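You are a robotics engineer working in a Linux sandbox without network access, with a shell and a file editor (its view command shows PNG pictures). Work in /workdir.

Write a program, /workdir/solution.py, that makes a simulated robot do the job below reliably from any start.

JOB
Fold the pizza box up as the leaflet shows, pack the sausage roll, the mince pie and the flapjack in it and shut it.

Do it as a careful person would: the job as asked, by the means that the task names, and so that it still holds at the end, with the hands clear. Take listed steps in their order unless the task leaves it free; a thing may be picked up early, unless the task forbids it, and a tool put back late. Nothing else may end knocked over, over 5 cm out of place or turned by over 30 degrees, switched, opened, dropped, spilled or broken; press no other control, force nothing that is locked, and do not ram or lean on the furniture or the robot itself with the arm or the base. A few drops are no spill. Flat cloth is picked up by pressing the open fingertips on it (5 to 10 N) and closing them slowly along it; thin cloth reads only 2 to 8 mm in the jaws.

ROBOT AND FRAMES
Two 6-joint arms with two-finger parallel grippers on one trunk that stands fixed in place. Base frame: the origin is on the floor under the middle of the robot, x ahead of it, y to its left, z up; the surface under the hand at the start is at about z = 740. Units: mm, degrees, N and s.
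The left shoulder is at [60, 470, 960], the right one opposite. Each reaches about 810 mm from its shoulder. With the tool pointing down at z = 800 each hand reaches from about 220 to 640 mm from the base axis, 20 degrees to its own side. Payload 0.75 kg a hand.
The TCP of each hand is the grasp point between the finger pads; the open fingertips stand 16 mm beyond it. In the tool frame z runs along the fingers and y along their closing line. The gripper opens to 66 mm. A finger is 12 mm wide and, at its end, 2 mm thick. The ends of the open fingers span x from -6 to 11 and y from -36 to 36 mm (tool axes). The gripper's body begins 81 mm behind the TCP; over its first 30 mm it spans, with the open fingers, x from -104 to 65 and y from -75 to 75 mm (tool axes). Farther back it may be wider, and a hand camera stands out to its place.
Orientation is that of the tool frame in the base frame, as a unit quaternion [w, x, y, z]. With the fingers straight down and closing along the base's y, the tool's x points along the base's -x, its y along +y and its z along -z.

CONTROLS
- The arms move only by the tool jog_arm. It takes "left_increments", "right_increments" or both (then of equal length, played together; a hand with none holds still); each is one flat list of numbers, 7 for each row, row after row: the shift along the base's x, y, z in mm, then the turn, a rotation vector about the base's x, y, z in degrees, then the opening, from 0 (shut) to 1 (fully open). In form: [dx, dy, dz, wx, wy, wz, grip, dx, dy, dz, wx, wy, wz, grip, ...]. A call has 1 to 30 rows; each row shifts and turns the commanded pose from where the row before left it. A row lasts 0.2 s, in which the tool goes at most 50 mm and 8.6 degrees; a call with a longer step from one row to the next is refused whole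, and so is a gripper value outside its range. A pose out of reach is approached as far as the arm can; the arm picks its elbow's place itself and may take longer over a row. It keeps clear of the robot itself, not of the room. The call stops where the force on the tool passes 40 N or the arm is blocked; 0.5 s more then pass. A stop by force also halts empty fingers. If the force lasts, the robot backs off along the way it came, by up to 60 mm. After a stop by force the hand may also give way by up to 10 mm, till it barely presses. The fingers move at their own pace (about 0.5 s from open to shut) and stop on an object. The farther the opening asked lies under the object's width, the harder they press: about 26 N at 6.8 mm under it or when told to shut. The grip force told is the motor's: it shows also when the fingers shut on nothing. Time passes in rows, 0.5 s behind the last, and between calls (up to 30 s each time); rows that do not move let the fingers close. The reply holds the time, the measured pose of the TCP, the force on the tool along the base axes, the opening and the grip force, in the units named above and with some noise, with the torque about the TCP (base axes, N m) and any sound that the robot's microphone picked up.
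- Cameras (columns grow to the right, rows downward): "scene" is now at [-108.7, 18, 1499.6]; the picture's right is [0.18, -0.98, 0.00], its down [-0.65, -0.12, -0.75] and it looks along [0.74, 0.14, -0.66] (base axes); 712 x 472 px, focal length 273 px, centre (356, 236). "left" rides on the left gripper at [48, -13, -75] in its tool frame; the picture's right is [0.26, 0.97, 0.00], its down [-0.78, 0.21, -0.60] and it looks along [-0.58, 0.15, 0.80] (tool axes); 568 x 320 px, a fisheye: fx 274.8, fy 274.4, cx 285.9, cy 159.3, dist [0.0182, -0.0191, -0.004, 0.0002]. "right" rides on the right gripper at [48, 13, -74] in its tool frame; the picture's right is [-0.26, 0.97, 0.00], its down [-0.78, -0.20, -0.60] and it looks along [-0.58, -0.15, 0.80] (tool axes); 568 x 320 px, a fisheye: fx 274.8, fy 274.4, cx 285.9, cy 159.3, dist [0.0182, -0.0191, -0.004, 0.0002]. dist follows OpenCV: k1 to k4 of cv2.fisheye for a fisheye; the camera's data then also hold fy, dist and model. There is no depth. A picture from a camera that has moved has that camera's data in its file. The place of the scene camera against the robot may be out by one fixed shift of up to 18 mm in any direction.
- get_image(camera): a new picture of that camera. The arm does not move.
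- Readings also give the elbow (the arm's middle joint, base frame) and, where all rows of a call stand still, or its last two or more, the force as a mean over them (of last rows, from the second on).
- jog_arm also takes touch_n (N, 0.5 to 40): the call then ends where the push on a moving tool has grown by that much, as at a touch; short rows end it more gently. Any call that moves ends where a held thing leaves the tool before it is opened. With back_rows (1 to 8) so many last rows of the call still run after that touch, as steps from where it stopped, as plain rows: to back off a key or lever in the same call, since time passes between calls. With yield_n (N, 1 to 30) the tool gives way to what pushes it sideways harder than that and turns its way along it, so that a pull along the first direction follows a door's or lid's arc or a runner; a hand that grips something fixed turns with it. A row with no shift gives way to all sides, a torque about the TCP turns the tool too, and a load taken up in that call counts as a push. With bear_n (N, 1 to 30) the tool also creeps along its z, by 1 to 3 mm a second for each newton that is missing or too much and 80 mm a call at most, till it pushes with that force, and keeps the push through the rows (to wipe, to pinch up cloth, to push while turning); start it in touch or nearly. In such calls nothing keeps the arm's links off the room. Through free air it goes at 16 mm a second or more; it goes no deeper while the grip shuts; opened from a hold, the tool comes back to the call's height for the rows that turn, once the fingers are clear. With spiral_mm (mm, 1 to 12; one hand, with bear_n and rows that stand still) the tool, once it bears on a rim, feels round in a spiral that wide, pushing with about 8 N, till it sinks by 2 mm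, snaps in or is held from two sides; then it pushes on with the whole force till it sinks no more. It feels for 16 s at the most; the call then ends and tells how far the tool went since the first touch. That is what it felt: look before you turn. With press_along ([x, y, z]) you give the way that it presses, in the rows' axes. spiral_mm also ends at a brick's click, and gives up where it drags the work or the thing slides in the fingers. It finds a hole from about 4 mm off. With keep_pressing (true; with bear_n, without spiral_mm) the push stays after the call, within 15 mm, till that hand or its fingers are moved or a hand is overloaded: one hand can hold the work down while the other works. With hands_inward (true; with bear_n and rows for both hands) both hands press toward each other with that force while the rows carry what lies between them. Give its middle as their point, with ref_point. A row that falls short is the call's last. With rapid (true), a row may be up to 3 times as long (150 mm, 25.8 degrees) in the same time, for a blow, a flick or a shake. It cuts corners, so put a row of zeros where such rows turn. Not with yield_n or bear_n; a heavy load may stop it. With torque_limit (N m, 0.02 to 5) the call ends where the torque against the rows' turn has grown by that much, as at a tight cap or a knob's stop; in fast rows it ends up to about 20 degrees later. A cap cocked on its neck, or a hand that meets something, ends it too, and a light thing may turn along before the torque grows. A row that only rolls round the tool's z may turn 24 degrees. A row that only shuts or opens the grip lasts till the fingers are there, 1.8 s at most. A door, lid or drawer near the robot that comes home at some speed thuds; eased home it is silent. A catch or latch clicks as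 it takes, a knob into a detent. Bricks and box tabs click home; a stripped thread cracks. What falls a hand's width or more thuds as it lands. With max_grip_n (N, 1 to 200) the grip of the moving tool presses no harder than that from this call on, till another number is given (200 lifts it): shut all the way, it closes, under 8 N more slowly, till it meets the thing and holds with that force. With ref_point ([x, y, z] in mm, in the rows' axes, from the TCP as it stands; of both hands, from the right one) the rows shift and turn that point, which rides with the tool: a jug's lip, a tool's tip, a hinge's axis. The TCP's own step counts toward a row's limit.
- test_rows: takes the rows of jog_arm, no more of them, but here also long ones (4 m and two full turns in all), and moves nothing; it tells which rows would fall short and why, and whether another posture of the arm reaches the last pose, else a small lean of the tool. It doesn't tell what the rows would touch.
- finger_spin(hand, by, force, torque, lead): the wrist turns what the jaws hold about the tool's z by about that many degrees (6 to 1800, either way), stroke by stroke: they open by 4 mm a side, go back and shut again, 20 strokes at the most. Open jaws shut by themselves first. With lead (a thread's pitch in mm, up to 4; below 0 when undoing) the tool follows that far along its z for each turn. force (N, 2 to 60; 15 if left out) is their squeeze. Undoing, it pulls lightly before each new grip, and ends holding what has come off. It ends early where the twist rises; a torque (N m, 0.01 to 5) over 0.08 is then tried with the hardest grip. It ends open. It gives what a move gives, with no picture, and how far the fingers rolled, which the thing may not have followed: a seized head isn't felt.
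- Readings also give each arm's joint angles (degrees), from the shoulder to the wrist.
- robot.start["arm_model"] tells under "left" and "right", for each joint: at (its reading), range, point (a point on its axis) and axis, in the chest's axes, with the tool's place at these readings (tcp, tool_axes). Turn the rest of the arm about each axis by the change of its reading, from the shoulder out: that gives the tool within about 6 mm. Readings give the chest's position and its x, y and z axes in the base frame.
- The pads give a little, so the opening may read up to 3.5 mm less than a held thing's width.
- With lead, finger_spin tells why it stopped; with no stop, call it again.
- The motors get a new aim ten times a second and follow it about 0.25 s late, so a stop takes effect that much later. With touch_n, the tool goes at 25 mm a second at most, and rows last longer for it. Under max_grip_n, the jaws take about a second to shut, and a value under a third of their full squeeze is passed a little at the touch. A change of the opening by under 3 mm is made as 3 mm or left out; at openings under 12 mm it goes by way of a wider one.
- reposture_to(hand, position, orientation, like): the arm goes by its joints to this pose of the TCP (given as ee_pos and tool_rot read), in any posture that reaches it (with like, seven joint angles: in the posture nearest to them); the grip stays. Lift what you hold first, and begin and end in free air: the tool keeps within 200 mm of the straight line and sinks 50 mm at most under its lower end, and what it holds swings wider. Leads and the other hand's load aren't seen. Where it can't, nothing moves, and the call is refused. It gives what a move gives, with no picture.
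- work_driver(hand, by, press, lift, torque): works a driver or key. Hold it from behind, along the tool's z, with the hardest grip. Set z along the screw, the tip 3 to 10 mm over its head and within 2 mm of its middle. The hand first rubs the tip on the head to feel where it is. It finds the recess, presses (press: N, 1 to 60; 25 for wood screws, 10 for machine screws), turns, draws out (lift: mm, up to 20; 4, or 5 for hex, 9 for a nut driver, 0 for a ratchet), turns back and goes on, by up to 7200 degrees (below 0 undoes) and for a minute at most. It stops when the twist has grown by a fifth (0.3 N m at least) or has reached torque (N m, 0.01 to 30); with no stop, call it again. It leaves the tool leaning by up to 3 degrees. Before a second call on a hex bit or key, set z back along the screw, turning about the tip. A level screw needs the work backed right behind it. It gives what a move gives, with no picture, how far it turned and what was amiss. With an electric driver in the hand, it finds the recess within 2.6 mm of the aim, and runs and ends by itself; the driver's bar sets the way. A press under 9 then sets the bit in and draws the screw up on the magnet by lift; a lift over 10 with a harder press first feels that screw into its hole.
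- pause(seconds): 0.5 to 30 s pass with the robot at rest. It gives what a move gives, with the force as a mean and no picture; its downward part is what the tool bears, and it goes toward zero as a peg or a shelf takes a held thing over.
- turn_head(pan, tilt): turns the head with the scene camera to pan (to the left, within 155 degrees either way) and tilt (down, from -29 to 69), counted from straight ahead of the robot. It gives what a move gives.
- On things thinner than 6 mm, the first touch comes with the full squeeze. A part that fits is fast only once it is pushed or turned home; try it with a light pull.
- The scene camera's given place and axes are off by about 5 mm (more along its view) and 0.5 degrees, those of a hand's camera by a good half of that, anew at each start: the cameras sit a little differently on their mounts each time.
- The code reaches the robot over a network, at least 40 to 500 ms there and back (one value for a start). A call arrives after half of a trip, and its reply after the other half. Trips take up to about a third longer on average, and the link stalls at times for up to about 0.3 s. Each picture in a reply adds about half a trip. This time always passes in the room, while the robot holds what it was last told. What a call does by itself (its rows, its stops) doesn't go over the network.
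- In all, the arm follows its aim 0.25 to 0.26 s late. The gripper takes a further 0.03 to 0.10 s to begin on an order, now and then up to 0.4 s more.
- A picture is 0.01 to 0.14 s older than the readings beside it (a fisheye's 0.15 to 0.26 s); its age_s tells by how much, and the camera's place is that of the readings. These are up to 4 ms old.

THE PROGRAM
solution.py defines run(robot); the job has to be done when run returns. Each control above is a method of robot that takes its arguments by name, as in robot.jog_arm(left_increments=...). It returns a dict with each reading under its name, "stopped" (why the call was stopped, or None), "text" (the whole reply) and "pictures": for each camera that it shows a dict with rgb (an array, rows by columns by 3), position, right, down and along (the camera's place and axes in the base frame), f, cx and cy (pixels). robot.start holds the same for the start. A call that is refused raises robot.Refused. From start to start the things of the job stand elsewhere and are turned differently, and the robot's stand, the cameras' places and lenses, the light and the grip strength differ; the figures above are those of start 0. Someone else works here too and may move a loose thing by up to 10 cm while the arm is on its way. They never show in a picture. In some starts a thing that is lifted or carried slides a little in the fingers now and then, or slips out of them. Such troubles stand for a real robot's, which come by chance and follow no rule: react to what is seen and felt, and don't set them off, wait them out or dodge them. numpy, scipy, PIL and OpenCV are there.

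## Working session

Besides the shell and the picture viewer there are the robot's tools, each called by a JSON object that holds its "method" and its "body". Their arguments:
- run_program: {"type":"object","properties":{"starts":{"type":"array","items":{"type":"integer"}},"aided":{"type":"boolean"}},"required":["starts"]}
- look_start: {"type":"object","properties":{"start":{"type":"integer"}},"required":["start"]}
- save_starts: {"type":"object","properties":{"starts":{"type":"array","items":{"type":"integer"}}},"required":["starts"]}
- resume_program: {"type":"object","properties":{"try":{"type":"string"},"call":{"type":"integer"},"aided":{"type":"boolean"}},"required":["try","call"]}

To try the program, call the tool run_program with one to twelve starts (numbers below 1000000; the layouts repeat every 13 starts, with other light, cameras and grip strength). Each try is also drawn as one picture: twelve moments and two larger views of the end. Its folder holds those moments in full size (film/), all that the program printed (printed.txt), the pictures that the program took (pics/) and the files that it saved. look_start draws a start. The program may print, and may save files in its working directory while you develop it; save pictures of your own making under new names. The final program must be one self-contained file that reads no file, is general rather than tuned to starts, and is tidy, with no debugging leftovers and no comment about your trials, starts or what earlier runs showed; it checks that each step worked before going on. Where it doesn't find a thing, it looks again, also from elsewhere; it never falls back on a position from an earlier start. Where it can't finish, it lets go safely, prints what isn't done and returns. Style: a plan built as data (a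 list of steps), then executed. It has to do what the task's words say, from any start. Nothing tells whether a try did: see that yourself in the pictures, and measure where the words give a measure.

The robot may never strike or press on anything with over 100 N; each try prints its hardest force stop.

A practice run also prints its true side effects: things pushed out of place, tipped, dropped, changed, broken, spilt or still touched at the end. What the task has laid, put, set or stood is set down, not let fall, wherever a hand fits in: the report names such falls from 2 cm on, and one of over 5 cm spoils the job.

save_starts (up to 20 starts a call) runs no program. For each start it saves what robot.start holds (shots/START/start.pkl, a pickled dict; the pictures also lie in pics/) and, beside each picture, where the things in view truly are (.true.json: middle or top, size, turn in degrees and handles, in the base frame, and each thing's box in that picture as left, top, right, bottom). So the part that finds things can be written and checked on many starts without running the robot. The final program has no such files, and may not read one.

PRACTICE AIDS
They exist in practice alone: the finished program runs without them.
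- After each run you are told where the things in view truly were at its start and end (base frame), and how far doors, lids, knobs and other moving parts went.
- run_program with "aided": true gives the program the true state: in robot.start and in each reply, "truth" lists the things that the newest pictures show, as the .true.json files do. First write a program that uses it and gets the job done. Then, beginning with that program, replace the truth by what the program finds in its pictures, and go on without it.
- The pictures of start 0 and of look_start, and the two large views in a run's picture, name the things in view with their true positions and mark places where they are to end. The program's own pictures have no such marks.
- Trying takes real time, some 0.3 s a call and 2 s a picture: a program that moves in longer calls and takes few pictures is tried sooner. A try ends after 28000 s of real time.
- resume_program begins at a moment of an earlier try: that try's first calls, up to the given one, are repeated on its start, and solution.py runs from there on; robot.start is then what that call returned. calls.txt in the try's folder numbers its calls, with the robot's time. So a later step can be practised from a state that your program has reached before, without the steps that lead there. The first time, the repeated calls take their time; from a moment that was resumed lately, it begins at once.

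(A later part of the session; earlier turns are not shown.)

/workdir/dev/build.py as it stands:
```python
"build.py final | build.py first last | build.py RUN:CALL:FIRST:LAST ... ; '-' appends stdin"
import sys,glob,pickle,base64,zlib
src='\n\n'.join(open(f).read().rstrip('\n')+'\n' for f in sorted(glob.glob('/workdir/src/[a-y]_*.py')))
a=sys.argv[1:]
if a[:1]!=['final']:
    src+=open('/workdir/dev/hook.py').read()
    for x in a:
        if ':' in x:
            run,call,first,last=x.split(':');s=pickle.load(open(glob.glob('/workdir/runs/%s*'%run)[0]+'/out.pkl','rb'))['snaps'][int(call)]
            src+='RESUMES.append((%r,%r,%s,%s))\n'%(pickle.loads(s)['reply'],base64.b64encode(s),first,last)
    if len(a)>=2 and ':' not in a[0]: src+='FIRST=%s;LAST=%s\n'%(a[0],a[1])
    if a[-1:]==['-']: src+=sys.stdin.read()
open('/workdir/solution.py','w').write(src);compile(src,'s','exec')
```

{"method": "run_program", "body": {"starts": [41,43], "aided": true}}

```text
start 41: the program ran to its end; ended at 319 s after 215 calls; force stops 0; side effects: flapjack was dropped, not set down; flapjack was let fall 5 cm into its place; picture: runs/076_start41/film.png
truly, at the start (base frame, mm): pizza box middle [429.0, -110.0, 742.0], turned -159.0 degrees; sausage roll middle [474.0, 226.0, 759.0], turned -10.0 degrees; pizza box inside top [430.0, -112.0, 743.0], turned -159.0 degrees; mince pie middle [495.0, 309.0, 759.0], turned -14.0 degrees; flapjack middle [515.0, 391.0, 757.0], turned -19.0 degrees; pizza box right side middle [331.0, -147.0, 742.0], turned to -0.0 degrees (shut 90.0, open 0.0); pizza box right front ear middle [292.0, -42.0, 742.0], turned to 0.0 degrees (shut 90.0, open 0.0); pizza box front wall middle [391.0, -8.0, 742.0], turned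 to -0.0 degrees (shut 90.0, open 0.0); pizza box wall top middle [381.0, 17.0, 742.0], turned to 0.0 degrees (shut 90.0, open 0.0); pizza box inner wall middle [373.0, 40.0, 742.0], turned to 0.0 degrees (shut 90.0, open 0.0); pizza box right back ear middle [370.0, -248.0, 742.0], turned to -0.0 degrees (shut 90.0, open 0.0); pizza box back wall middle [467.0, -212.0, 742.0], turned to -0.0 degrees (shut 90.0, open 0.0); pizza box left side middle [527.0, -73.0, 742.0], turned to -0.0 degrees (shut 90.0, open 0.0); pizza box left front ear middle [487.0, 31.0, 742.0], turned to 0.0 degrees (shut 90.0, open 0.0); slate board middle [495.0, 309.0, 744.0], turned -14.0 degrees; pizza box left back ear middle [564.0, -175.0, 742.0], turned to -0.0 degrees (shut 90.0, open 0.0)
truly, at the end (base frame, mm): pizza box middle [386.0, -56.0, 741.0], turned -178.0 degrees; sausage roll middle [417.0, -86.0, 754.0], turned -88.0 degrees; pizza box inside top [386.0, -57.0, 743.0], turned -178.0 degrees; mince pie middle [384.0, -18.0, 754.0], turned -74.0 degrees; flapjack middle [351.0, -80.0, 752.0], turned -82.0 degrees; pizza box inner wall middle [381.0, 105.0, 742.0], turned to 0.0 degrees (shut 90.0, open 0.0); pizza box lid middle [392.0, -269.0, 741.0], turned to -0.0 degrees (shut 90.0, open 0.0); pizza box back wall middle [389.0, -165.0, 741.0], turned to 0.0 degrees (shut 90.0, open 0.0); pizza box wall top middle [382.0, 79.0, 742.0], turned to 0.0 degrees (shut 90.0, open 0.0); pizza box front wall middle [383.0, 54.0, 742.0], turned to 0.0 degrees (shut 90.0, open 0.0); pizza box right lid wing middle [298.0, -275.0, 742.0], turned to 0.0 degrees (shut 90.0, open 0.0); pizza box left lid wing middle [487.0, -269.0, 742.0], turned to 0.1 degrees (shut 90.0,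 open 0.0); pizza box right back ear middle [285.0, -167.0, 742.0], turned to 0.1 degrees (shut 90.0, open 0.0); pizza box left back ear middle [493.0, -161.0, 742.0], turned to 0.0 degrees (shut 90.0, open 0.0); pizza box left front ear middle [487.0, 59.0, 742.0], turned to 0.0 degrees (shut 90.0, open 0.0); pizza box right front ear middle [279.0, 53.0, 742.0], turned to 0.0 degrees (shut 90.0, open 0.0)
truly, parts that move: pizza box right side turns from 90 (shut) to 0 (open) degrees: -0 at the start, -0 to -0 on the way, 0 at the end; pizza box right front ear turns from 90 (shut) to 0 (open) degrees: 0 at the start, 0 to 0 on the way, 0 at the end; pizza box front wall turns from 90 (shut) to 0 (open) degrees: -0 at the start, -0 to -0 on the way, 0 at the end; pizza box wall top turns from 90 (shut) to 0 (open) degrees: 0 at the start, 0 to 0 on the way, 0 at the end; pizza box inner wall turns from 90 (shut) to 0 (open) degrees: 0 at the start, 0 to 0 on the way, 0 at the end; pizza box right back ear turns from 90 (shut) to 0 (open) degrees: -0 at the start, -0 to 0.1 on the way, 0.1 at the end; pizza box back wall turns from 90 (shut) to 0 (open) degrees: -0 at the start, -0 to -0 on the way, 0 at the end; pizza box left side turns from 90 (shut) to 0 (open) degrees: -0 at the start, -0 to 0.1 on the way, 0.1 at the end
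1 1 1 2 2 2

start 43: the program ran to its end; ended at 310 s after 214 calls; force stops 0; side effects: none; picture: runs/076_start43/film.png
truly, at the start (base frame, mm): pizza box middle [397.0, -62.0, 742.0], turned 180.0 degrees; sausage roll middle [317.0, 378.0, 759.0], turned -167.0 degrees; pizza box inside top [397.0, -63.0, 743.0], turned 180.0 degrees; mince pie middle [330.0, 294.0, 759.0], turned -171.0 degrees; flapjack middle [343.0, 210.0, 757.0], turned -176.0 degrees; pizza box right front ear middle [294.0, 51.0, 742.0], turned to 0.0 degrees (shut 90.0, open 0.0); pizza box right side middle [293.0, -61.0, 742.0], turned to -0.0 degrees (shut 90.0, open 0.0); pizza box front wall middle [398.0, 48.0, 742.0], turned to -0.0 degrees (shut 90.0, open 0.0); pizza box wall top middle [398.0, 74.0, 742.0], turned to 0.0 degrees (shut 90.0, open 0.0); pizza box inner wall middle [398.0, 99.0, 742.0], turned to 0.0 degrees (shut 90.0, open 0.0); slate board middle [330.0, 294.0, 744.0], turned -171.0 degrees; pizza box right back ear middle [293.0, -170.0, 742.0], turned to -0.0 degrees (shut 90.0, open 0.0); pizza box back wall middle [397.0, -171.0, 742.0], turned to -0.0 degrees (shut 90.0, open 0.0); pizza box left front ear middle [502.0, 49.0, 742.0], turned to 0.0 degrees (shut 90.0, open 0.0); pizza box left side middle [501.0, -62.0, 742.0], turned to -0.0 degrees (shut 90.0, open 0.0); pizza box left back ear middle [501.0, -171.0, 742.0], turned to -0.0 degrees (shut 90.0, open 0.0)
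truly, at the end (base frame, mm): pizza box middle [387.0, -57.0, 741.0], turned 179.0 degrees; sausage roll middle [417.0, -87.0, 754.0], turned 90.0 degrees; pizza box inside top [387.0, -59.0, 743.0], turned 179.0 degrees; mince pie middle [387.0, -17.0, 754.0], turned 100.0 degrees; flapjack middle [352.0, -86.0, 752.0], turned 89.0 degrees; pizza box inner wall middle [389.0, 103.0, 742.0], turned to 0.0 degrees (shut 90.0, open 0.0); pizza box lid middle [385.0, -271.0, 742.0], turned to -0.0 degrees (shut 90.0, open 0.0); pizza box back wall middle [386.0, -167.0, 742.0], turned to 0.0 degrees (shut 90.0, open 0.0); pizza box wall top middle [389.0, 78.0, 742.0], turned to -0.0 degrees (shut 90.0, open 0.0); pizza box front wall middle [388.0, 52.0, 741.0], turned to 0.0 degrees (shut 90.0, open 0.0); pizza box left lid wing middle [480.0, -274.0, 742.0], turned to 0.0 degrees (shut 90.0, open 0.0); pizza box right lid wing middle [291.0, -273.0, 742.0], turned to 0.0 degrees (shut 90.0, open 0.0); pizza box left back ear middle [490.0, -167.0, 742.0], turned to 0.1 degrees (shut 90.0, open 0.0); pizza box right back ear middle [282.0, -165.0, 742.0], turned to 0.1 degrees (shut 90.0, open 0.0); pizza box left front ear middle [492.0, 54.0, 742.0], turned to 0.0 degrees (shut 90.0, open 0.0); pizza box right front ear middle [284.0, 55.0, 742.0], turned to 0.0 degrees (shut 90.0, open 0.0)
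truly, parts that move: pizza box right front ear turns from 90 (shut) to 0 (open) degrees: 0 at the start, 0 to 0 on the way, 0 at the end; pizza box right side turns from 90 (shut) to 0 (open) degrees: -0 at the start, -0 to -0 on the way, 0 at the end; pizza box front wall turns from 90 (shut) to 0 (open) degrees: -0 at the start, -0 to -0 on the way, 0 at the end; pizza box wall top turns from 90 (shut) to 0 (open) degrees: 0 at the start, 0 to 0.6 on the way, -0 at the end; pizza box inner wall turns from 90 (shut) to 0 (open) degrees: 0 at the start, 0 to 0 on the way, 0 at the end; pizza box right back ear turns from 90 (shut) to 0 (open) degrees: -0 at the start, -0 to 0.1 on the way, 0.1 at the end; pizza box back wall turns from 90 (shut) to 0 (open) degrees: -0 at the start, -0 to -0 on the way, 0 at the end; pizza box left front ear turns from 90 (shut) to 0 (open) degrees: 0 at the start, 0 to 0 on the way, 0 at the end
1 1 1 2 3 2
```

```bash
cd /workdir && python dev/build.py final && awk 'length>120' solution.py && cp solution.py dev/versions/final_v2.py && diff dev/versions/final_v1.py solution.py | grep -c '^[<>]'; grep -n "truth\|open(\|pickle\|start [0-9]" solution.py; for l in 0 12; do python dev/dry2.py $l | grep -i "trouble\|unreach"; done
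```

```text
135
```

{"method": "run_program", "body": {"starts": [53,54,55,56,57,58,59,60,61,62,63,64]}}

```text
start 53: the program ran to its end; ended at 1520 s after 650 calls; force stops 0; side effects: none; picture: runs/077_start53/film.png
truly, at the start (base frame, mm): pizza box middle [425.0, -111.0, 742.0], turned 171.0 degrees; sausage roll middle [477.0, 233.0, 759.0], turned 33.0 degrees; pizza box inside top [425.0, -113.0, 743.0], turned 171.0 degrees; mince pie middle [436.0, 308.0, 759.0], turned 29.0 degrees; flapjack middle [395.0, 382.0, 757.0], turned 24.0 degrees; pizza box right front ear middle [340.0, 16.0, 742.0], turned to 0.0 degrees (shut 90.0, open 0.0); pizza box right side middle [322.0, -95.0, 742.0], turned to -0.0 degrees (shut 90.0, open 0.0); pizza box front wall middle [443.0, -4.0, 742.0], turned to -0.0 degrees (shut 90.0, open 0.0); pizza box wall top middle [447.0, 22.0, 742.0], turned to 0.0 degrees (shut 90.0, open 0.0); pizza box inner wall middle [451.0, 47.0, 742.0], turned to 0.0 degrees (shut 90.0, open 0.0); pizza box right back ear middle [305.0, -202.0, 742.0], turned to -0.0 degrees (shut 90.0, open 0.0); pizza box left front ear middle [546.0, -18.0, 742.0], turned to 0.0 degrees (shut 90.0, open 0.0); pizza box left side middle [528.0, -128.0, 742.0], turned to -0.0 degrees (shut 90.0, open 0.0); pizza box back wall middle [408.0, -219.0, 742.0], turned to -0.0 degrees (shut 90.0, open 0.0); slate board middle [436.0, 308.0, 744.0], turned 29.0 degrees; pizza box left back ear middle [510.0, -235.0, 742.0], turned to -0.0 degrees (shut 90.0, open 0.0)
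truly, at the end (base frame, mm): pizza box wall top middle [388.0, 68.0, 787.0], turned to 82.5 degrees (shut 90.0, open 0.0); pizza box front wall middle [389.0, 71.0, 764.0], turned to 89.4 degrees (shut 90.0, open 0.0); pizza box inner wall middle [387.0, 64.0, 765.0], turned to 96.5 degrees (shut 90.0, open 0.0); slate board middle [436.0, 308.0, 744.0], turned 29.0 degrees; pizza box back wall middle [350.0, -98.0, 764.0], turned to 90.5 degrees (shut 90.0, open 0.0); pizza box lid middle [369.0, -18.0, 783.0], turned to 92.2 degrees (shut 90.0, open 0.0); pizza box right side middle [290.0, 5.0, 764.0], turned to 89.5 degrees (shut 90.0, open 0.0); pizza box right lid wing middle [293.0, 1.0, 765.0], turned to 87.6 degrees (shut 90.0, open 0.0); pizza box left side middle [449.0, -32.0, 764.0], turned to 89.5 degrees (shut 90.0, open 0.0)
truly, parts that move: pizza box right front ear turns from 90 (shut) to 0 (open) degrees: 0 at the start, -38.3 to 154.3 on the way, 89.6 at the end; pizza box right side turns from 90 (shut) to 0 (open) degrees: -0 at the start, -0 to 148.9 on the way, 89.5 at the end; pizza box front wall turns from 90 (shut) to 0 (open) degrees: -0 at the start, -0 to 90.6 on the way, 89.4 at the end; pizza box wall top turns from 90 (shut) to 0 (open) degrees: 0 at the start, 0 to 97.5 on the way, 82.5 at the end; pizza box inner wall turns from 90 (shut) to 0 (open) degrees: 0 at the start, 0 to 109.1 on the way, 96.5 at the end; pizza box right back ear turns from 90 (shut) to 0 (open) degrees: -0 at the start, -38.3 to 157.1 on the way, 93.2 at the end; pizza box left front ear turns from 90 (shut) to 0 (open) degrees: 0 at the start, -27.8 to 145.2 on the way, 89.6 at the end; pizza box left side turns from 90 (shut) to 0 (open) degrees: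 -0 at the start, -0 to 146 on the way, 89.5 at the end
The box is folded, packed and shut.

start 54: the program ran to its end; ended at 1386 s after 705 calls; force stops 0; side effects: none; picture: runs/077_start54/film.png
truly, at the start (base frame, mm): pizza box middle [429.0, -110.0, 742.0], turned -159.0 degrees; sausage roll middle [474.0, 226.0, 759.0], turned -10.0 degrees; pizza box inside top [430.0, -112.0, 743.0], turned -159.0 degrees; mince pie middle [495.0, 308.0, 759.0], turned -14.0 degrees; flapjack middle [516.0, 391.0, 757.0], turned -19.0 degrees; pizza box right front ear middle [292.0, -42.0, 742.0], turned to 0.0 degrees (shut 90.0, open 0.0); pizza box front wall middle [391.0, -8.0, 742.0], turned to -0.0 degrees (shut 90.0, open 0.0); pizza box wall top middle [381.0, 16.0, 742.0], turned to 0.0 degrees (shut 90.0, open 0.0); pizza box right side middle [331.0, -147.0, 742.0], turned to -0.0 degrees (shut 90.0, open 0.0); pizza box inner wall middle [373.0, 40.0, 742.0], turned to 0.0 degrees (shut 90.0, open 0.0); pizza box left front ear middle [487.0, 31.0, 742.0], turned to 0.0 degrees (shut 90.0, open 0.0); pizza box left side middle [526.0, -74.0, 742.0], turned to -0.0 degrees (shut 90.0, open 0.0); pizza box right back ear middle [370.0, -248.0, 742.0], turned to -0.0 degrees (shut 90.0, open 0.0); pizza box back wall middle [467.0, -212.0, 742.0], turned to -0.0 degrees (shut 90.0, open 0.0); slate board middle [495.0, 308.0, 744.0], turned -14.0 degrees; pizza box left back ear middle [564.0, -175.0, 742.0], turned to -0.0 degrees (shut 90.0, open 0.0)
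truly, at the end (base frame, mm): pizza box inside top [369.0, -18.0, 743.0], turned 166.0 degrees; pizza box wall top middle [390.0, 65.0, 787.0], turned to 81.6 degrees (shut 90.0, open 0.0); pizza box front wall middle [390.0, 68.0, 764.0], turned to 89.4 degrees (shut 90.0, open 0.0); pizza box inner wall middle [389.0, 61.0, 765.0], turned to 97.4 degrees (shut 90.0, open 0.0); pizza box back wall middle [348.0, -100.0, 764.0], turned to 90.6 degrees (shut 90.0, open 0.0); slate board middle [495.0, 308.0, 744.0], turned -14.0 degrees; pizza box lid middle [368.0, -21.0, 783.0], turned to 92.1 degrees (shut 90.0, open 0.0); pizza box right side middle [290.0, 4.0, 764.0], turned to 89.6 degrees (shut 90.0, open 0.0); pizza box right lid wing middle [293.0, 1.0, 765.0], turned to 87.6 degrees (shut 90.0, open 0.0); pizza box left side middle [448.0, -37.0, 764.0], turned to 89.5 degrees (shut 90.0, open 0.0)
truly, parts that move: pizza box right front ear turns from 90 (shut) to 0 (open) degrees: 0 at the start, -30.8 to 151.5 on the way, 89.6 at the end; pizza box front wall turns from 90 (shut) to 0 (open) degrees: -0 at the start, -0 to 90.6 on the way, 89.4 at the end; pizza box wall top turns from 90 (shut) to 0 (open) degrees: 0 at the start, 0 to 97.6 on the way, 81.6 at the end; pizza box right side turns from 90 (shut) to 0 (open) degrees: -0 at the start, -0 to 147.2 on the way, 89.6 at the end; pizza box inner wall turns from 90 (shut) to 0 (open) degrees: 0 at the start, 0 to 107.4 on the way, 97.4 at the end; pizza box left front ear turns from 90 (shut) to 0 (open) degrees: 0 at the start, -15.7 to 145.7 on the way, 89.6 at the end; pizza box left side turns from 90 (shut) to 0 (open) degrees: -0 at the start, -0 to 141.7 on the way, 89.5 at the end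; pizza box right back ear turns from 90 (shut) to 0 (open) degrees: -0 at the start, -30.7 to 157.8 on the way, 93.7 at the end
The box is folded, packed and shut.

start 55: the program ran to its end; ended at 1483 s after 619 calls; force stops 0; side effects: none; picture: runs/077_start55/film.png
truly, at the start (base frame, mm): pizza box middle [439.0, -10.0, 742.0], turned 174.0 degrees; sausage roll middle [294.0, 258.0, 759.0], turned -70.0 degrees; pizza box inside top [439.0, -12.0, 743.0], turned 174.0 degrees; mince pie middle [376.0, 281.0, 759.0], turned -74.0 degrees; flapjack middle [457.0, 305.0, 757.0], turned -79.0 degrees; slate board middle [376.0, 281.0, 744.0], turned -74.0 degrees; pizza box right side middle [335.0, 0.0, 742.0], turned to -0.0 degrees (shut 90.0, open 0.0); pizza box right back ear middle [324.0, -108.0, 742.0], turned to -0.0 degrees (shut 90.0, open 0.0); pizza box right front ear middle [347.0, 111.0, 742.0], turned to 0.0 degrees (shut 90.0, open 0.0); pizza box back wall middle [428.0, -119.0, 742.0], turned to -0.0 degrees (shut 90.0, open 0.0); pizza box right lid wing middle [323.0, -216.0, 741.0], turned to 0.0 degrees (shut 90.0, open 0.0); pizza box front wall middle [450.0, 98.0, 742.0], turned to -0.0 degrees (shut 90.0, open 0.0); pizza box inner wall middle [456.0, 149.0, 742.0], turned to 0.0 degrees (shut 90.0, open 0.0); pizza box wall top middle [453.0, 124.0, 742.0], turned to 0.0 degrees (shut 90.0, open 0.0); pizza box lid middle [417.0, -223.0, 741.0], turned to 0.0 degrees (shut 90.0, open 0.0); pizza box left side middle [543.0, -21.0, 742.0], turned to -0.0 degrees (shut 90.0, open 0.0)
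truly, at the end (base frame, mm): pizza box inside top [359.0, -24.0, 743.0], turned 165.0 degrees; pizza box wall top middle [381.0, 59.0, 787.0], turned to 80.9 degrees (shut 90.0, open 0.0); pizza box front wall middle [382.0, 62.0, 764.0], turned to 89.4 degrees (shut 90.0, open 0.0); pizza box inner wall middle [380.0, 55.0, 765.0], turned to 98.1 degrees (shut 90.0, open 0.0); slate board middle [376.0, 281.0, 744.0], turned -74.0 degrees; pizza box back wall middle [338.0, -106.0, 764.0], turned to 90.5 degrees (shut 90.0, open 0.0); pizza box lid middle [358.0, -27.0, 783.0], turned to 92.0 degrees (shut 90.0, open 0.0); pizza box right side middle [281.0, -1.0, 764.0], turned to 89.6 degrees (shut 90.0, open 0.0); pizza box right lid wing middle [284.0, -5.0, 766.0], turned to 87.6 degrees (shut 90.0, open 0.0); pizza box left side middle [439.0, -43.0, 764.0], turned to 89.6 degrees (shut 90.0, open 0.0)
truly, parts that move: pizza box right side turns from 90 (shut) to 0 (open) degrees: -0 at the start, -0 to 151.5 on the way, 89.6 at the end; pizza box right back ear turns from 90 (shut) to 0 (open) degrees: -0 at the start, -48.5 to 161.5 on the way, 96.3 at the end; pizza box right front ear turns from 90 (shut) to 0 (open) degrees: 0 at the start, -48.5 to 156.5 on the way, 89.6 at the end; pizza box back wall turns from 90 (shut) to 0 (open) degrees: -0 at the start, -1.7 to 90.8 on the way, 90.5 at the end; pizza box right lid wing turns from 90 (shut) to 0 (open) degrees: 0 at the start, 0 to 87.6 on the way, 87.6 at the end; pizza box front wall turns from 90 (shut) to 0 (open) degrees: -0 at the start, -0 to 90.7 on the way, 89.4 at the end; pizza box inner wall turns from 90 (shut) to 0 (open) degrees: 0 at the start, 0 to 109.8 on the way, 98.1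 at the end; pizza box wall top turns from 90 (shut) to 0 (open) degrees: 0 at the start, 0 to 97.6 on the way, 80.9 at the end
The box is folded, packed and shut.

start 56: the program ran to its end; ended at 1210 s after 551 calls; force stops 0; side effects: none; picture: runs/077_start56/film.png
truly, at the start (base frame, mm): pizza box middle [397.0, -62.0, 742.0], turned 180.0 degrees; sausage roll middle [317.0, 378.0, 759.0], turned -167.0 degrees; pizza box inside top [397.0, -63.0, 743.0], turned 180.0 degrees; mince pie middle [330.0, 294.0, 759.0], turned -171.0 degrees; flapjack middle [343.0, 210.0, 757.0], turned -176.0 degrees; slate board middle [330.0, 294.0, 744.0], turned -171.0 degrees; pizza box right side middle [293.0, -61.0, 742.0], turned to -0.0 degrees (shut 90.0, open 0.0); pizza box right front ear middle [294.0, 51.0, 742.0], turned to 0.0 degrees (shut 90.0, open 0.0); pizza box front wall middle [398.0, 48.0, 742.0], turned to -0.0 degrees (shut 90.0, open 0.0); pizza box right back ear middle [293.0, -170.0, 742.0], turned to -0.0 degrees (shut 90.0, open 0.0); pizza box wall top middle [398.0, 74.0, 742.0], turned to 0.0 degrees (shut 90.0, open 0.0); pizza box inner wall middle [398.0, 99.0, 742.0], turned to 0.0 degrees (shut 90.0, open 0.0); pizza box back wall middle [397.0, -171.0, 742.0], turned to -0.0 degrees (shut 90.0, open 0.0); pizza box left side middle [501.0, -62.0, 742.0], turned to -0.0 degrees (shut 90.0, open 0.0); pizza box left front ear middle [502.0, 49.0, 742.0], turned to 0.0 degrees (shut 90.0, open 0.0); pizza box right lid wing middle [302.0, -277.0, 741.0], turned to 0.0 degrees (shut 90.0, open 0.0)
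truly, at the end (base frame, mm): pizza box wall top middle [394.0, 65.0, 787.0], turned to 80.3 degrees (shut 90.0, open 0.0); pizza box front wall middle [395.0, 68.0, 764.0], turned to 89.4 degrees (shut 90.0, open 0.0); pizza box inner wall middle [393.0, 61.0, 765.0], turned to 98.7 degrees (shut 90.0, open 0.0); slate board middle [330.0, 294.0, 744.0], turned -171.0 degrees; pizza box back wall middle [351.0, -100.0, 764.0], turned to 90.5 degrees (shut 90.0, open 0.0); pizza box lid middle [372.0, -21.0, 783.0], turned to 92.2 degrees (shut 90.0, open 0.0); pizza box right side middle [294.0, 5.0, 764.0], turned to 89.4 degrees (shut 90.0, open 0.0); pizza box right lid wing middle [297.0, 1.0, 765.0], turned to 87.6 degrees (shut 90.0, open 0.0); pizza box left side middle [452.0, -37.0, 764.0], turned to 89.7 degrees (shut 90.0, open 0.0)
truly, parts that move: pizza box right side turns from 90 (shut) to 0 (open) degrees: -0 at the start, -0 to 143.7 on the way, 89.4 at the end; pizza box right front ear turns from 90 (shut) to 0 (open) degrees: 0 at the start, -21.6 to 153.4 on the way, 89.6 at the end; pizza box front wall turns from 90 (shut) to 0 (open) degrees: -0 at the start, -0 to 90.6 on the way, 89.4 at the end; pizza box right back ear turns from 90 (shut) to 0 (open) degrees: -0 at the start, -21.6 to 151.6 on the way, 90.6 at the end; pizza box wall top turns from 90 (shut) to 0 (open) degrees: 0 at the start, 0 to 97.3 on the way, 80.3 at the end; pizza box inner wall turns from 90 (shut) to 0 (open) degrees: 0 at the start, 0 to 107.8 on the way, 98.7 at the end; pizza box back wall turns from 90 (shut) to 0 (open) degrees: -0 at the start, -1.8 to 90.6 on the way, 90.5 at the end; pizza box left side turns from 90 (shut) to 0 (open) degrees: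 -0 at the start, -0 to 144.2 on the way, 89.7 at the end
pack the mince pie: the mince pie has moved
The box is folded, packed and shut.

start 57: the program ran to its end; ended at 1248 s after 591 calls; force stops 1, the hardest at 40 N; side effects: none; picture: runs/077_start57/film.png
truly, at the start (base frame, mm): pizza box middle [440.0, 51.0, 742.0], turned -172.0 degrees; sausage roll middle [279.0, 337.0, 759.0], turned -79.0 degrees; pizza box inside top [441.0, 49.0, 743.0], turned -172.0 degrees; mince pie middle [364.0, 347.0, 759.0], turned -83.0 degrees; flapjack middle [448.0, 358.0, 757.0], turned -88.0 degrees; pizza box right side middle [337.0, 35.0, 742.0], turned to -0.0 degrees (shut 90.0, open 0.0); pizza box right back ear middle [353.0, -72.0, 742.0], turned to -0.0 degrees (shut 90.0, open 0.0); pizza box right front ear middle [321.0, 146.0, 742.0], turned to -0.0 degrees (shut 90.0, open 0.0); pizza box back wall middle [456.0, -58.0, 742.0], turned to -0.0 degrees (shut 90.0, open 0.0); pizza box front wall middle [424.0, 159.0, 742.0], turned to -0.0 degrees (shut 90.0, open 0.0); pizza box right lid wing middle [379.0, -177.0, 741.0], turned to 0.0 degrees (shut 90.0, open 0.0); pizza box wall top middle [421.0, 184.0, 742.0], turned to 0.0 degrees (shut 90.0, open 0.0); pizza box inner wall middle [417.0, 209.0, 742.0], turned to 0.0 degrees (shut 90.0, open 0.0); pizza box lid middle [471.0, -160.0, 741.0], turned to 0.0 degrees (shut 90.0, open 0.0); slate board middle [364.0, 347.0, 744.0], turned -83.0 degrees; pizza box left side middle [543.0, 66.0, 742.0], turned to -0.0 degrees (shut 90.0, open 0.0)
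truly, at the end (base frame, mm): pizza box inside top [356.0, -15.0, 743.0], turned 165.0 degrees; pizza box wall top middle [378.0, 68.0, 787.0], turned to 80.8 degrees (shut 90.0, open 0.0); pizza box front wall middle [379.0, 71.0, 764.0], turned to 89.4 degrees (shut 90.0, open 0.0); pizza box inner wall middle [377.0, 64.0, 765.0], turned to 98.2 degrees (shut 90.0, open 0.0); pizza box back wall middle [335.0, -97.0, 764.0], turned to 90.6 degrees (shut 90.0, open 0.0); slate board middle [364.0, 347.0, 744.0], turned -83.0 degrees; pizza box lid middle [356.0, -17.0, 783.0], turned to 92.1 degrees (shut 90.0, open 0.0); pizza box right side middle [278.0, 8.0, 764.0], turned to 89.5 degrees (shut 90.0, open 0.0); pizza box right lid wing middle [281.0, 4.0, 765.0], turned to 87.6 degrees (shut 90.0, open 0.0); pizza box left side middle [436.0, -34.0, 764.0], turned to 89.7 degrees (shut 90.0, open 0.0)
truly, parts that move: pizza box right side turns from 90 (shut) to 0 (open) degrees: -0 at the start, -0 to 143.3 on the way, 89.5 at the end; pizza box right back ear turns from 90 (shut) to 0 (open) degrees: -0 at the start, -20.5 to 154.4 on the way, 92.4 at the end; pizza box right front ear turns from 90 (shut) to 0 (open) degrees: -0 at the start, -20.6 to 151.4 on the way, 89.6 at the end; pizza box back wall turns from 90 (shut) to 0 (open) degrees: -0 at the start, -1.8 to 90.7 on the way, 90.6 at the end; pizza box front wall turns from 90 (shut) to 0 (open) degrees: -0 at the start, -0 to 90.6 on the way, 89.4 at the end; pizza box right lid wing turns from 90 (shut) to 0 (open) degrees: 0 at the start, 0 to 88.1 on the way, 87.6 at the end; pizza box wall top turns from 90 (shut) to 0 (open) degrees: 0 at the start, 0 to 97.4 on the way, 80.8 at the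 end; pizza box inner wall turns from 90 (shut) to 0 (open) degrees: 0 at the start, 0 to 109.7 on the way, 98.2 at the end
prise the near side up: stopped in row 1 (right hand): the force on the tool passed its limit at 40 N (the readings are from after the stop); the commanded pose is now the measured one
The box is folded, packed and shut.

start 58: the program ran to its end; ended at 1520 s after 641 calls; force stops 0; side effects: none; picture: runs/077_start58/film.png
truly, at the start (base frame, mm): pizza box middle [453.0, -45.0, 742.0], turned -166.0 degrees; sausage roll middle [341.0, 336.0, 759.0], turned -112.0 degrees; pizza box inside top [453.0, -47.0, 743.0], turned -166.0 degrees; mince pie middle [417.0, 298.0, 759.0], turned -116.0 degrees; flapjack middle [493.0, 260.0, 757.0], turned -121.0 degrees; pizza box right side middle [352.0, -70.0, 742.0], turned to -0.0 degrees (shut 90.0, open 0.0); pizza box right front ear middle [326.0, 39.0, 742.0], turned to 0.0 degrees (shut 90.0, open 0.0); pizza box front wall middle [427.0, 61.0, 742.0], turned to -0.0 degrees (shut 90.0, open 0.0); pizza box wall top middle [421.0, 86.0, 742.0], turned to 0.0 degrees (shut 90.0, open 0.0); pizza box inner wall middle [415.0, 111.0, 742.0], turned to 0.0 degrees (shut 90.0, open 0.0); slate board middle [417.0, 298.0, 744.0], turned -116.0 degrees; pizza box right back ear middle [377.0, -175.0, 742.0], turned to -0.0 degrees (shut 90.0, open 0.0); pizza box back wall middle [478.0, -152.0, 742.0], turned to -0.0 degrees (shut 90.0, open 0.0); pizza box left side middle [554.0, -21.0, 742.0], turned to -0.0 degrees (shut 90.0, open 0.0); pizza box left front ear middle [528.0, 88.0, 742.0], turned to 0.0 degrees (shut 90.0, open 0.0); pizza box left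 back ear middle [579.0, -127.0, 742.0], turned to -0.0 degrees (shut 90.0, open 0.0)
truly, at the end (base frame, mm): pizza box inside top [358.0, -23.0, 743.0], turned 166.0 degrees; pizza box wall top middle [380.0, 60.0, 787.0], turned to 83.6 degrees (shut 90.0, open 0.0); pizza box front wall middle [380.0, 63.0, 764.0], turned to 89.4 degrees (shut 90.0, open 0.0); pizza box inner wall middle [379.0, 56.0, 765.0], turned to 95.4 degrees (shut 90.0, open 0.0); slate board middle [417.0, 298.0, 744.0], turned -116.0 degrees; pizza box back wall middle [337.0, -105.0, 764.0], turned to 90.4 degrees (shut 90.0, open 0.0); pizza box lid middle [358.0, -26.0, 783.0], turned to 92.3 degrees (shut 90.0, open 0.0); pizza box right side middle [280.0, -1.0, 764.0], turned to 89.4 degrees (shut 90.0, open 0.0); pizza box right lid wing middle [283.0, -4.0, 765.0], turned to 87.6 degrees (shut 90.0, open 0.0); pizza box left side middle [438.0, -42.0, 764.0], turned to 89.4 degrees (shut 90.0, open 0.0)
truly, parts that move: pizza box right side turns from 90 (shut) to 0 (open) degrees: -0 at the start, -0 to 146.5 on the way, 89.4 at the end; pizza box right front ear turns from 90 (shut) to 0 (open) degrees: 0 at the start, -28 to 153.3 on the way, 89.6 at the end; pizza box front wall turns from 90 (shut) to 0 (open) degrees: -0 at the start, -0 to 90.6 on the way, 89.4 at the end; pizza box wall top turns from 90 (shut) to 0 (open) degrees: 0 at the start, 0 to 97.2 on the way, 83.6 at the end; pizza box inner wall turns from 90 (shut) to 0 (open) degrees: 0 at the start, 0 to 107 on the way, 95.4 at the end; pizza box right back ear turns from 90 (shut) to 0 (open) degrees: -0 at the start, -27.9 to 153.7 on the way, 91.1 at the end; pizza box back wall turns from 90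 (shut) to 0 (open) degrees: -0 at the start, -1.6 to 90.6 on the way, 90.4 at the end; pizza box left side turns from 90 (shut) to 0 (open) degrees: -0 at the start, -0 to 144.1 on the way, 89.4 at the end
The box is folded, packed and shut.

start 59: the program ran to its end; ended at 1405 s after 665 calls; force stops 0; side effects: none; picture: runs/077_start59/film.png
truly, at the start (base frame, mm): pizza box middle [468.0, -74.0, 742.0], turned -173.0 degrees; sausage roll middle [401.0, 244.0, 759.0], turned -16.0 degrees; pizza box inside top [468.0, -76.0, 743.0], turned -173.0 degrees; mince pie middle [431.0, 324.0, 759.0], turned -20.0 degrees; flapjack middle [460.0, 404.0, 757.0], turned -25.0 degrees; pizza box right front ear middle [351.0, 24.0, 742.0], turned to -0.0 degrees (shut 90.0, open 0.0); pizza box right side middle [365.0, -87.0, 742.0], turned to -0.0 degrees (shut 90.0, open 0.0); pizza box front wall middle [454.0, 35.0, 742.0], turned to -0.0 degrees (shut 90.0, open 0.0); pizza box wall top middle [451.0, 60.0, 742.0], turned to 0.0 degrees (shut 90.0, open 0.0); slate board middle [431.0, 324.0, 744.0], turned -20.0 degrees; pizza box inner wall middle [448.0, 86.0, 742.0], turned to 0.0 degrees (shut 90.0, open 0.0); pizza box right back ear middle [378.0, -195.0, 742.0], turned to -0.0 degrees (shut 90.0, open 0.0); pizza box back wall middle [482.0, -182.0, 742.0], turned to -0.0 degrees (shut 90.0, open 0.0); pizza box left front ear middle [557.0, 50.0, 742.0], turned to -0.0 degrees (shut 90.0, open 0.0); pizza box left side middle [571.0, -61.0, 742.0], turned to -0.0 degrees (shut 90.0, open 0.0); pizza box left back ear middle [585.0, -169.0, 742.0], turned to -0.0 degrees (shut 90.0, open 0.0)
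truly, at the end (base frame, mm): pizza box inside top [362.0, -16.0, 743.0], turned 169.0 degrees; pizza box wall top middle [378.0, 68.0, 787.0], turned to 81.7 degrees (shut 90.0, open 0.0); pizza box front wall middle [378.0, 71.0, 764.0], turned to 89.4 degrees (shut 90.0, open 0.0); pizza box inner wall middle [377.0, 64.0, 765.0], turned to 97.3 degrees (shut 90.0, open 0.0); slate board middle [431.0, 324.0, 744.0], turned -20.0 degrees; pizza box back wall middle [346.0, -99.0, 764.0], turned to 90.7 degrees (shut 90.0, open 0.0); pizza box lid middle [361.0, -18.0, 783.0], turned to 92.0 degrees (shut 90.0, open 0.0); pizza box right lid wing middle [285.0, -2.0, 765.0], turned to 87.6 degrees (shut 90.0, open 0.0); pizza box right side middle [282.0, 1.0, 764.0], turned to 89.7 degrees (shut 90.0, open 0.0); pizza box left side middle [442.0, -29.0, 764.0], turned to 89.6 degrees (shut 90.0, open 0.0)
truly, parts that move: pizza box right front ear turns from 90 (shut) to 0 (open) degrees: -0 at the start, -49.9 to 154.4 on the way, 89.6 at the end; pizza box right side turns from 90 (shut) to 0 (open) degrees: -0 at the start, -0 to 151.9 on the way, 89.7 at the end; pizza box front wall turns from 90 (shut) to 0 (open) degrees: -0 at the start, -0 to 90.6 on the way, 89.4 at the end; pizza box wall top turns from 90 (shut) to 0 (open) degrees: 0 at the start, 0 to 97.6 on the way, 81.7 at the end; pizza box inner wall turns from 90 (shut) to 0 (open) degrees: 0 at the start, 0 to 109.4 on the way, 97.3 at the end; pizza box right back ear turns from 90 (shut) to 0 (open) degrees: -0 at the start, -49.9 to 161.4 on the way, 96.1 at the end; pizza box back wall turns from 90 (shut) to 0 (open) degrees: -0 at the start, -1.7 to 90.8 on the way, 90.7 at the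 end; pizza box left front ear turns from 90 (shut) to 0 (open) degrees: -0 at the start, -34.3 to 148.7 on the way, 89.6 at the end
The box is folded, packed and shut.

start 60: the program ran to its end; ended at 1207 s after 565 calls; force stops 0; side effects: none; picture: runs/077_start60/film.png
truly, at the start (base frame, mm): pizza box middle [351.0, 0.0, 742.0], turned -171.0 degrees; sausage roll middle [274.0, 274.0, 759.0], turned -73.0 degrees; pizza box inside top [351.0, -1.0, 743.0], turned -171.0 degrees; mince pie middle [357.0, 294.0, 759.0], turned -77.0 degrees; flapjack middle [440.0, 313.0, 757.0], turned -82.0 degrees; slate board middle [357.0, 294.0, 744.0], turned -77.0 degrees; pizza box right side middle [248.0, -15.0, 742.0], turned to -0.0 degrees (shut 90.0, open 0.0); pizza box right front ear middle [231.0, 95.0, 742.0], turned to 0.0 degrees (shut 90.0, open 0.0); pizza box front wall middle [335.0, 108.0, 742.0], turned to -0.0 degrees (shut 90.0, open 0.0); pizza box right back ear middle [264.0, -123.0, 742.0], turned to -0.0 degrees (shut 90.0, open 0.0); pizza box back wall middle [367.0, -108.0, 742.0], turned to -0.0 degrees (shut 90.0, open 0.0); pizza box wall top middle [331.0, 134.0, 742.0], turned to 0.0 degrees (shut 90.0, open 0.0); pizza box left side middle [454.0, 16.0, 742.0], turned to -0.0 degrees (shut 90.0, open 0.0); pizza box inner wall middle [327.0, 159.0, 742.0], turned to 0.0 degrees (shut 90.0, open 0.0); pizza box left front ear middle [437.0, 126.0, 742.0], turned to 0.0 degrees (shut 90.0, open 0.0); pizza box left back ear middle [470.0, -92.0, 742.0], turned to -0.0 degrees (shut 90.0, open 0.0)
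truly, at the end (base frame, mm): pizza box inside top [366.0, -17.0, 743.0], turned 166.0 degrees; pizza box wall top middle [387.0, 66.0, 787.0], turned to 81.1 degrees (shut 90.0, open 0.0); pizza box front wall middle [387.0, 69.0, 764.0], turned to 89.4 degrees (shut 90.0, open 0.0); pizza box inner wall middle [386.0, 62.0, 765.0], turned to 97.8 degrees (shut 90.0, open 0.0); slate board middle [357.0, 294.0, 744.0], turned -77.0 degrees; pizza box back wall middle [347.0, -100.0, 764.0], turned to 90.8 degrees (shut 90.0, open 0.0); pizza box lid middle [366.0, -20.0, 783.0], turned to 91.9 degrees (shut 90.0, open 0.0); pizza box right lid wing middle [291.0, 0.0, 765.0], turned to 87.6 degrees (shut 90.0, open 0.0); pizza box right side middle [288.0, 4.0, 764.0], turned to 89.8 degrees (shut 90.0, open 0.0); pizza box left side middle [446.0, -35.0, 764.0], turned to 89.8 degrees (shut 90.0, open 0.0)
truly, parts that move: pizza box right side turns from 90 (shut) to 0 (open) degrees: -0 at the start, -0 to 151.3 on the way, 89.8 at the end; pizza box right front ear turns from 90 (shut) to 0 (open) degrees: 0 at the start, -47.9 to 155.1 on the way, 89.6 at the end; pizza box front wall turns from 90 (shut) to 0 (open) degrees: -0 at the start, -0 to 90.7 on the way, 89.4 at the end; pizza box right back ear turns from 90 (shut) to 0 (open) degrees: -0 at the start, -47.9 to 163.7 on the way, 98 at the end; pizza box back wall turns from 90 (shut) to 0 (open) degrees: -0 at the start, -1.7 to 90.9 on the way, 90.8 at the end; pizza box wall top turns from 90 (shut) to 0 (open) degrees: 0 at the start, 0 to 98 on the way, 81.1 at the end; pizza box left side turns from 90 (shut) to 0 (open) degrees: -0 at the start, -0 to 146.6 on the way, 89.8 at the end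; pizza box inner wall turns from 90 (shut) to 0 (open) degrees: 0 at the start, 0 to 109.9 on the way, 97.8 at the end
The box is folded, packed and shut.

start 61: the program ran to its end; ended at 1252 s after 587 calls; force stops 0; side effects: none; picture: runs/077_start61/film.png
truly, at the start (base frame, mm): pizza box middle [412.0, -22.0, 742.0], turned 172.0 degrees; sausage roll middle [339.0, 256.0, 759.0], turned -85.0 degrees; pizza box inside top [412.0, -24.0, 743.0], turned 172.0 degrees; mince pie middle [424.0, 258.0, 759.0], turned -89.0 degrees; flapjack middle [509.0, 260.0, 757.0], turned -94.0 degrees; pizza box right side middle [309.0, -8.0, 742.0], turned to -0.0 degrees (shut 90.0, open 0.0); pizza box right back ear middle [295.0, -115.0, 742.0], turned to -0.0 degrees (shut 90.0, open 0.0); pizza box back wall middle [397.0, -130.0, 742.0], turned to -0.0 degrees (shut 90.0, open 0.0); pizza box right front ear middle [325.0, 103.0, 742.0], turned to -0.0 degrees (shut 90.0, open 0.0); pizza box front wall middle [427.0, 86.0, 742.0], turned to -0.0 degrees (shut 90.0, open 0.0); slate board middle [424.0, 258.0, 744.0], turned -89.0 degrees; pizza box left side middle [516.0, -36.0, 742.0], turned to -0.0 degrees (shut 90.0, open 0.0); pizza box wall top middle [431.0, 112.0, 742.0], turned to 0.0 degrees (shut 90.0, open 0.0); pizza box left back ear middle [500.0, -144.0, 742.0], turned to -0.0 degrees (shut 90.0, open 0.0); pizza box right lid wing middle [289.0, -223.0, 741.0], turned to 0.0 degrees (shut 90.0, open 0.0); pizza box inner wall middle [435.0, 137.0, 742.0], turned to 0.0 degrees (shut 90.0, open 0.0)
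truly, at the end (base frame, mm): pizza box inside top [351.0, -18.0, 743.0], turned 166.0 degrees; pizza box wall top middle [371.0, 65.0, 787.0], turned to 81.1 degrees (shut 90.0, open 0.0); pizza box front wall middle [372.0, 68.0, 764.0], turned to 89.4 degrees (shut 90.0, open 0.0); pizza box inner wall middle [370.0, 61.0, 765.0], turned to 97.9 degrees (shut 90.0, open 0.0); slate board middle [424.0, 258.0, 744.0], turned -89.0 degrees; pizza box back wall middle [331.0, -100.0, 764.0], turned to 90.6 degrees (shut 90.0, open 0.0); pizza box lid middle [350.0, -21.0, 783.0], turned to 92.1 degrees (shut 90.0, open 0.0); pizza box right side middle [272.0, 3.0, 764.0], turned to 89.7 degrees (shut 90.0, open 0.0); pizza box right lid wing middle [275.0, 0.0, 765.0], turned to 87.6 degrees (shut 90.0, open 0.0); pizza box left side middle [431.0, -36.0, 764.0], turned to 89.6 degrees (shut 90.0, open 0.0)
truly, parts that move: pizza box right side turns from 90 (shut) to 0 (open) degrees: -0 at the start, -0 to 143.2 on the way, 89.7 at the end; pizza box right back ear turns from 90 (shut) to 0 (open) degrees: -0 at the start, -20.3 to 160.8 on the way, 95.9 at the end; pizza box back wall turns from 90 (shut) to 0 (open) degrees: -0 at the start, -1.5 to 90.7 on the way, 90.6 at the end; pizza box right front ear turns from 90 (shut) to 0 (open) degrees: -0 at the start, -20.3 to 152.9 on the way, 89.6 at the end; pizza box front wall turns from 90 (shut) to 0 (open) degrees: -0 at the start, -0 to 90.6 on the way, 89.4 at the end; pizza box left side turns from 90 (shut) to 0 (open) degrees: -0 at the start, -0 to 147.6 on the way, 89.6 at the end; pizza box wall top turns from 90 (shut) to 0 (open) degrees: 0 at the start, 0 to 97.4 on the way, 81.1 at the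 end; pizza box left back ear turns from 90 (shut) to 0 (open) degrees: -0 at the start, -32.6 to 156.9 on the way, 94 at the end
start the front wall's crease: stopped in row 7 (right hand): the held thing left the tool; the commanded pose is now the measured one
pack the flapjack: the flapjack has moved
The box is folded, packed and shut.

start 62: the program ran to its end; ended at 1364 s after 674 calls; force stops 2, the hardest at 46 N; side effects: none; picture: runs/077_start62/film.png
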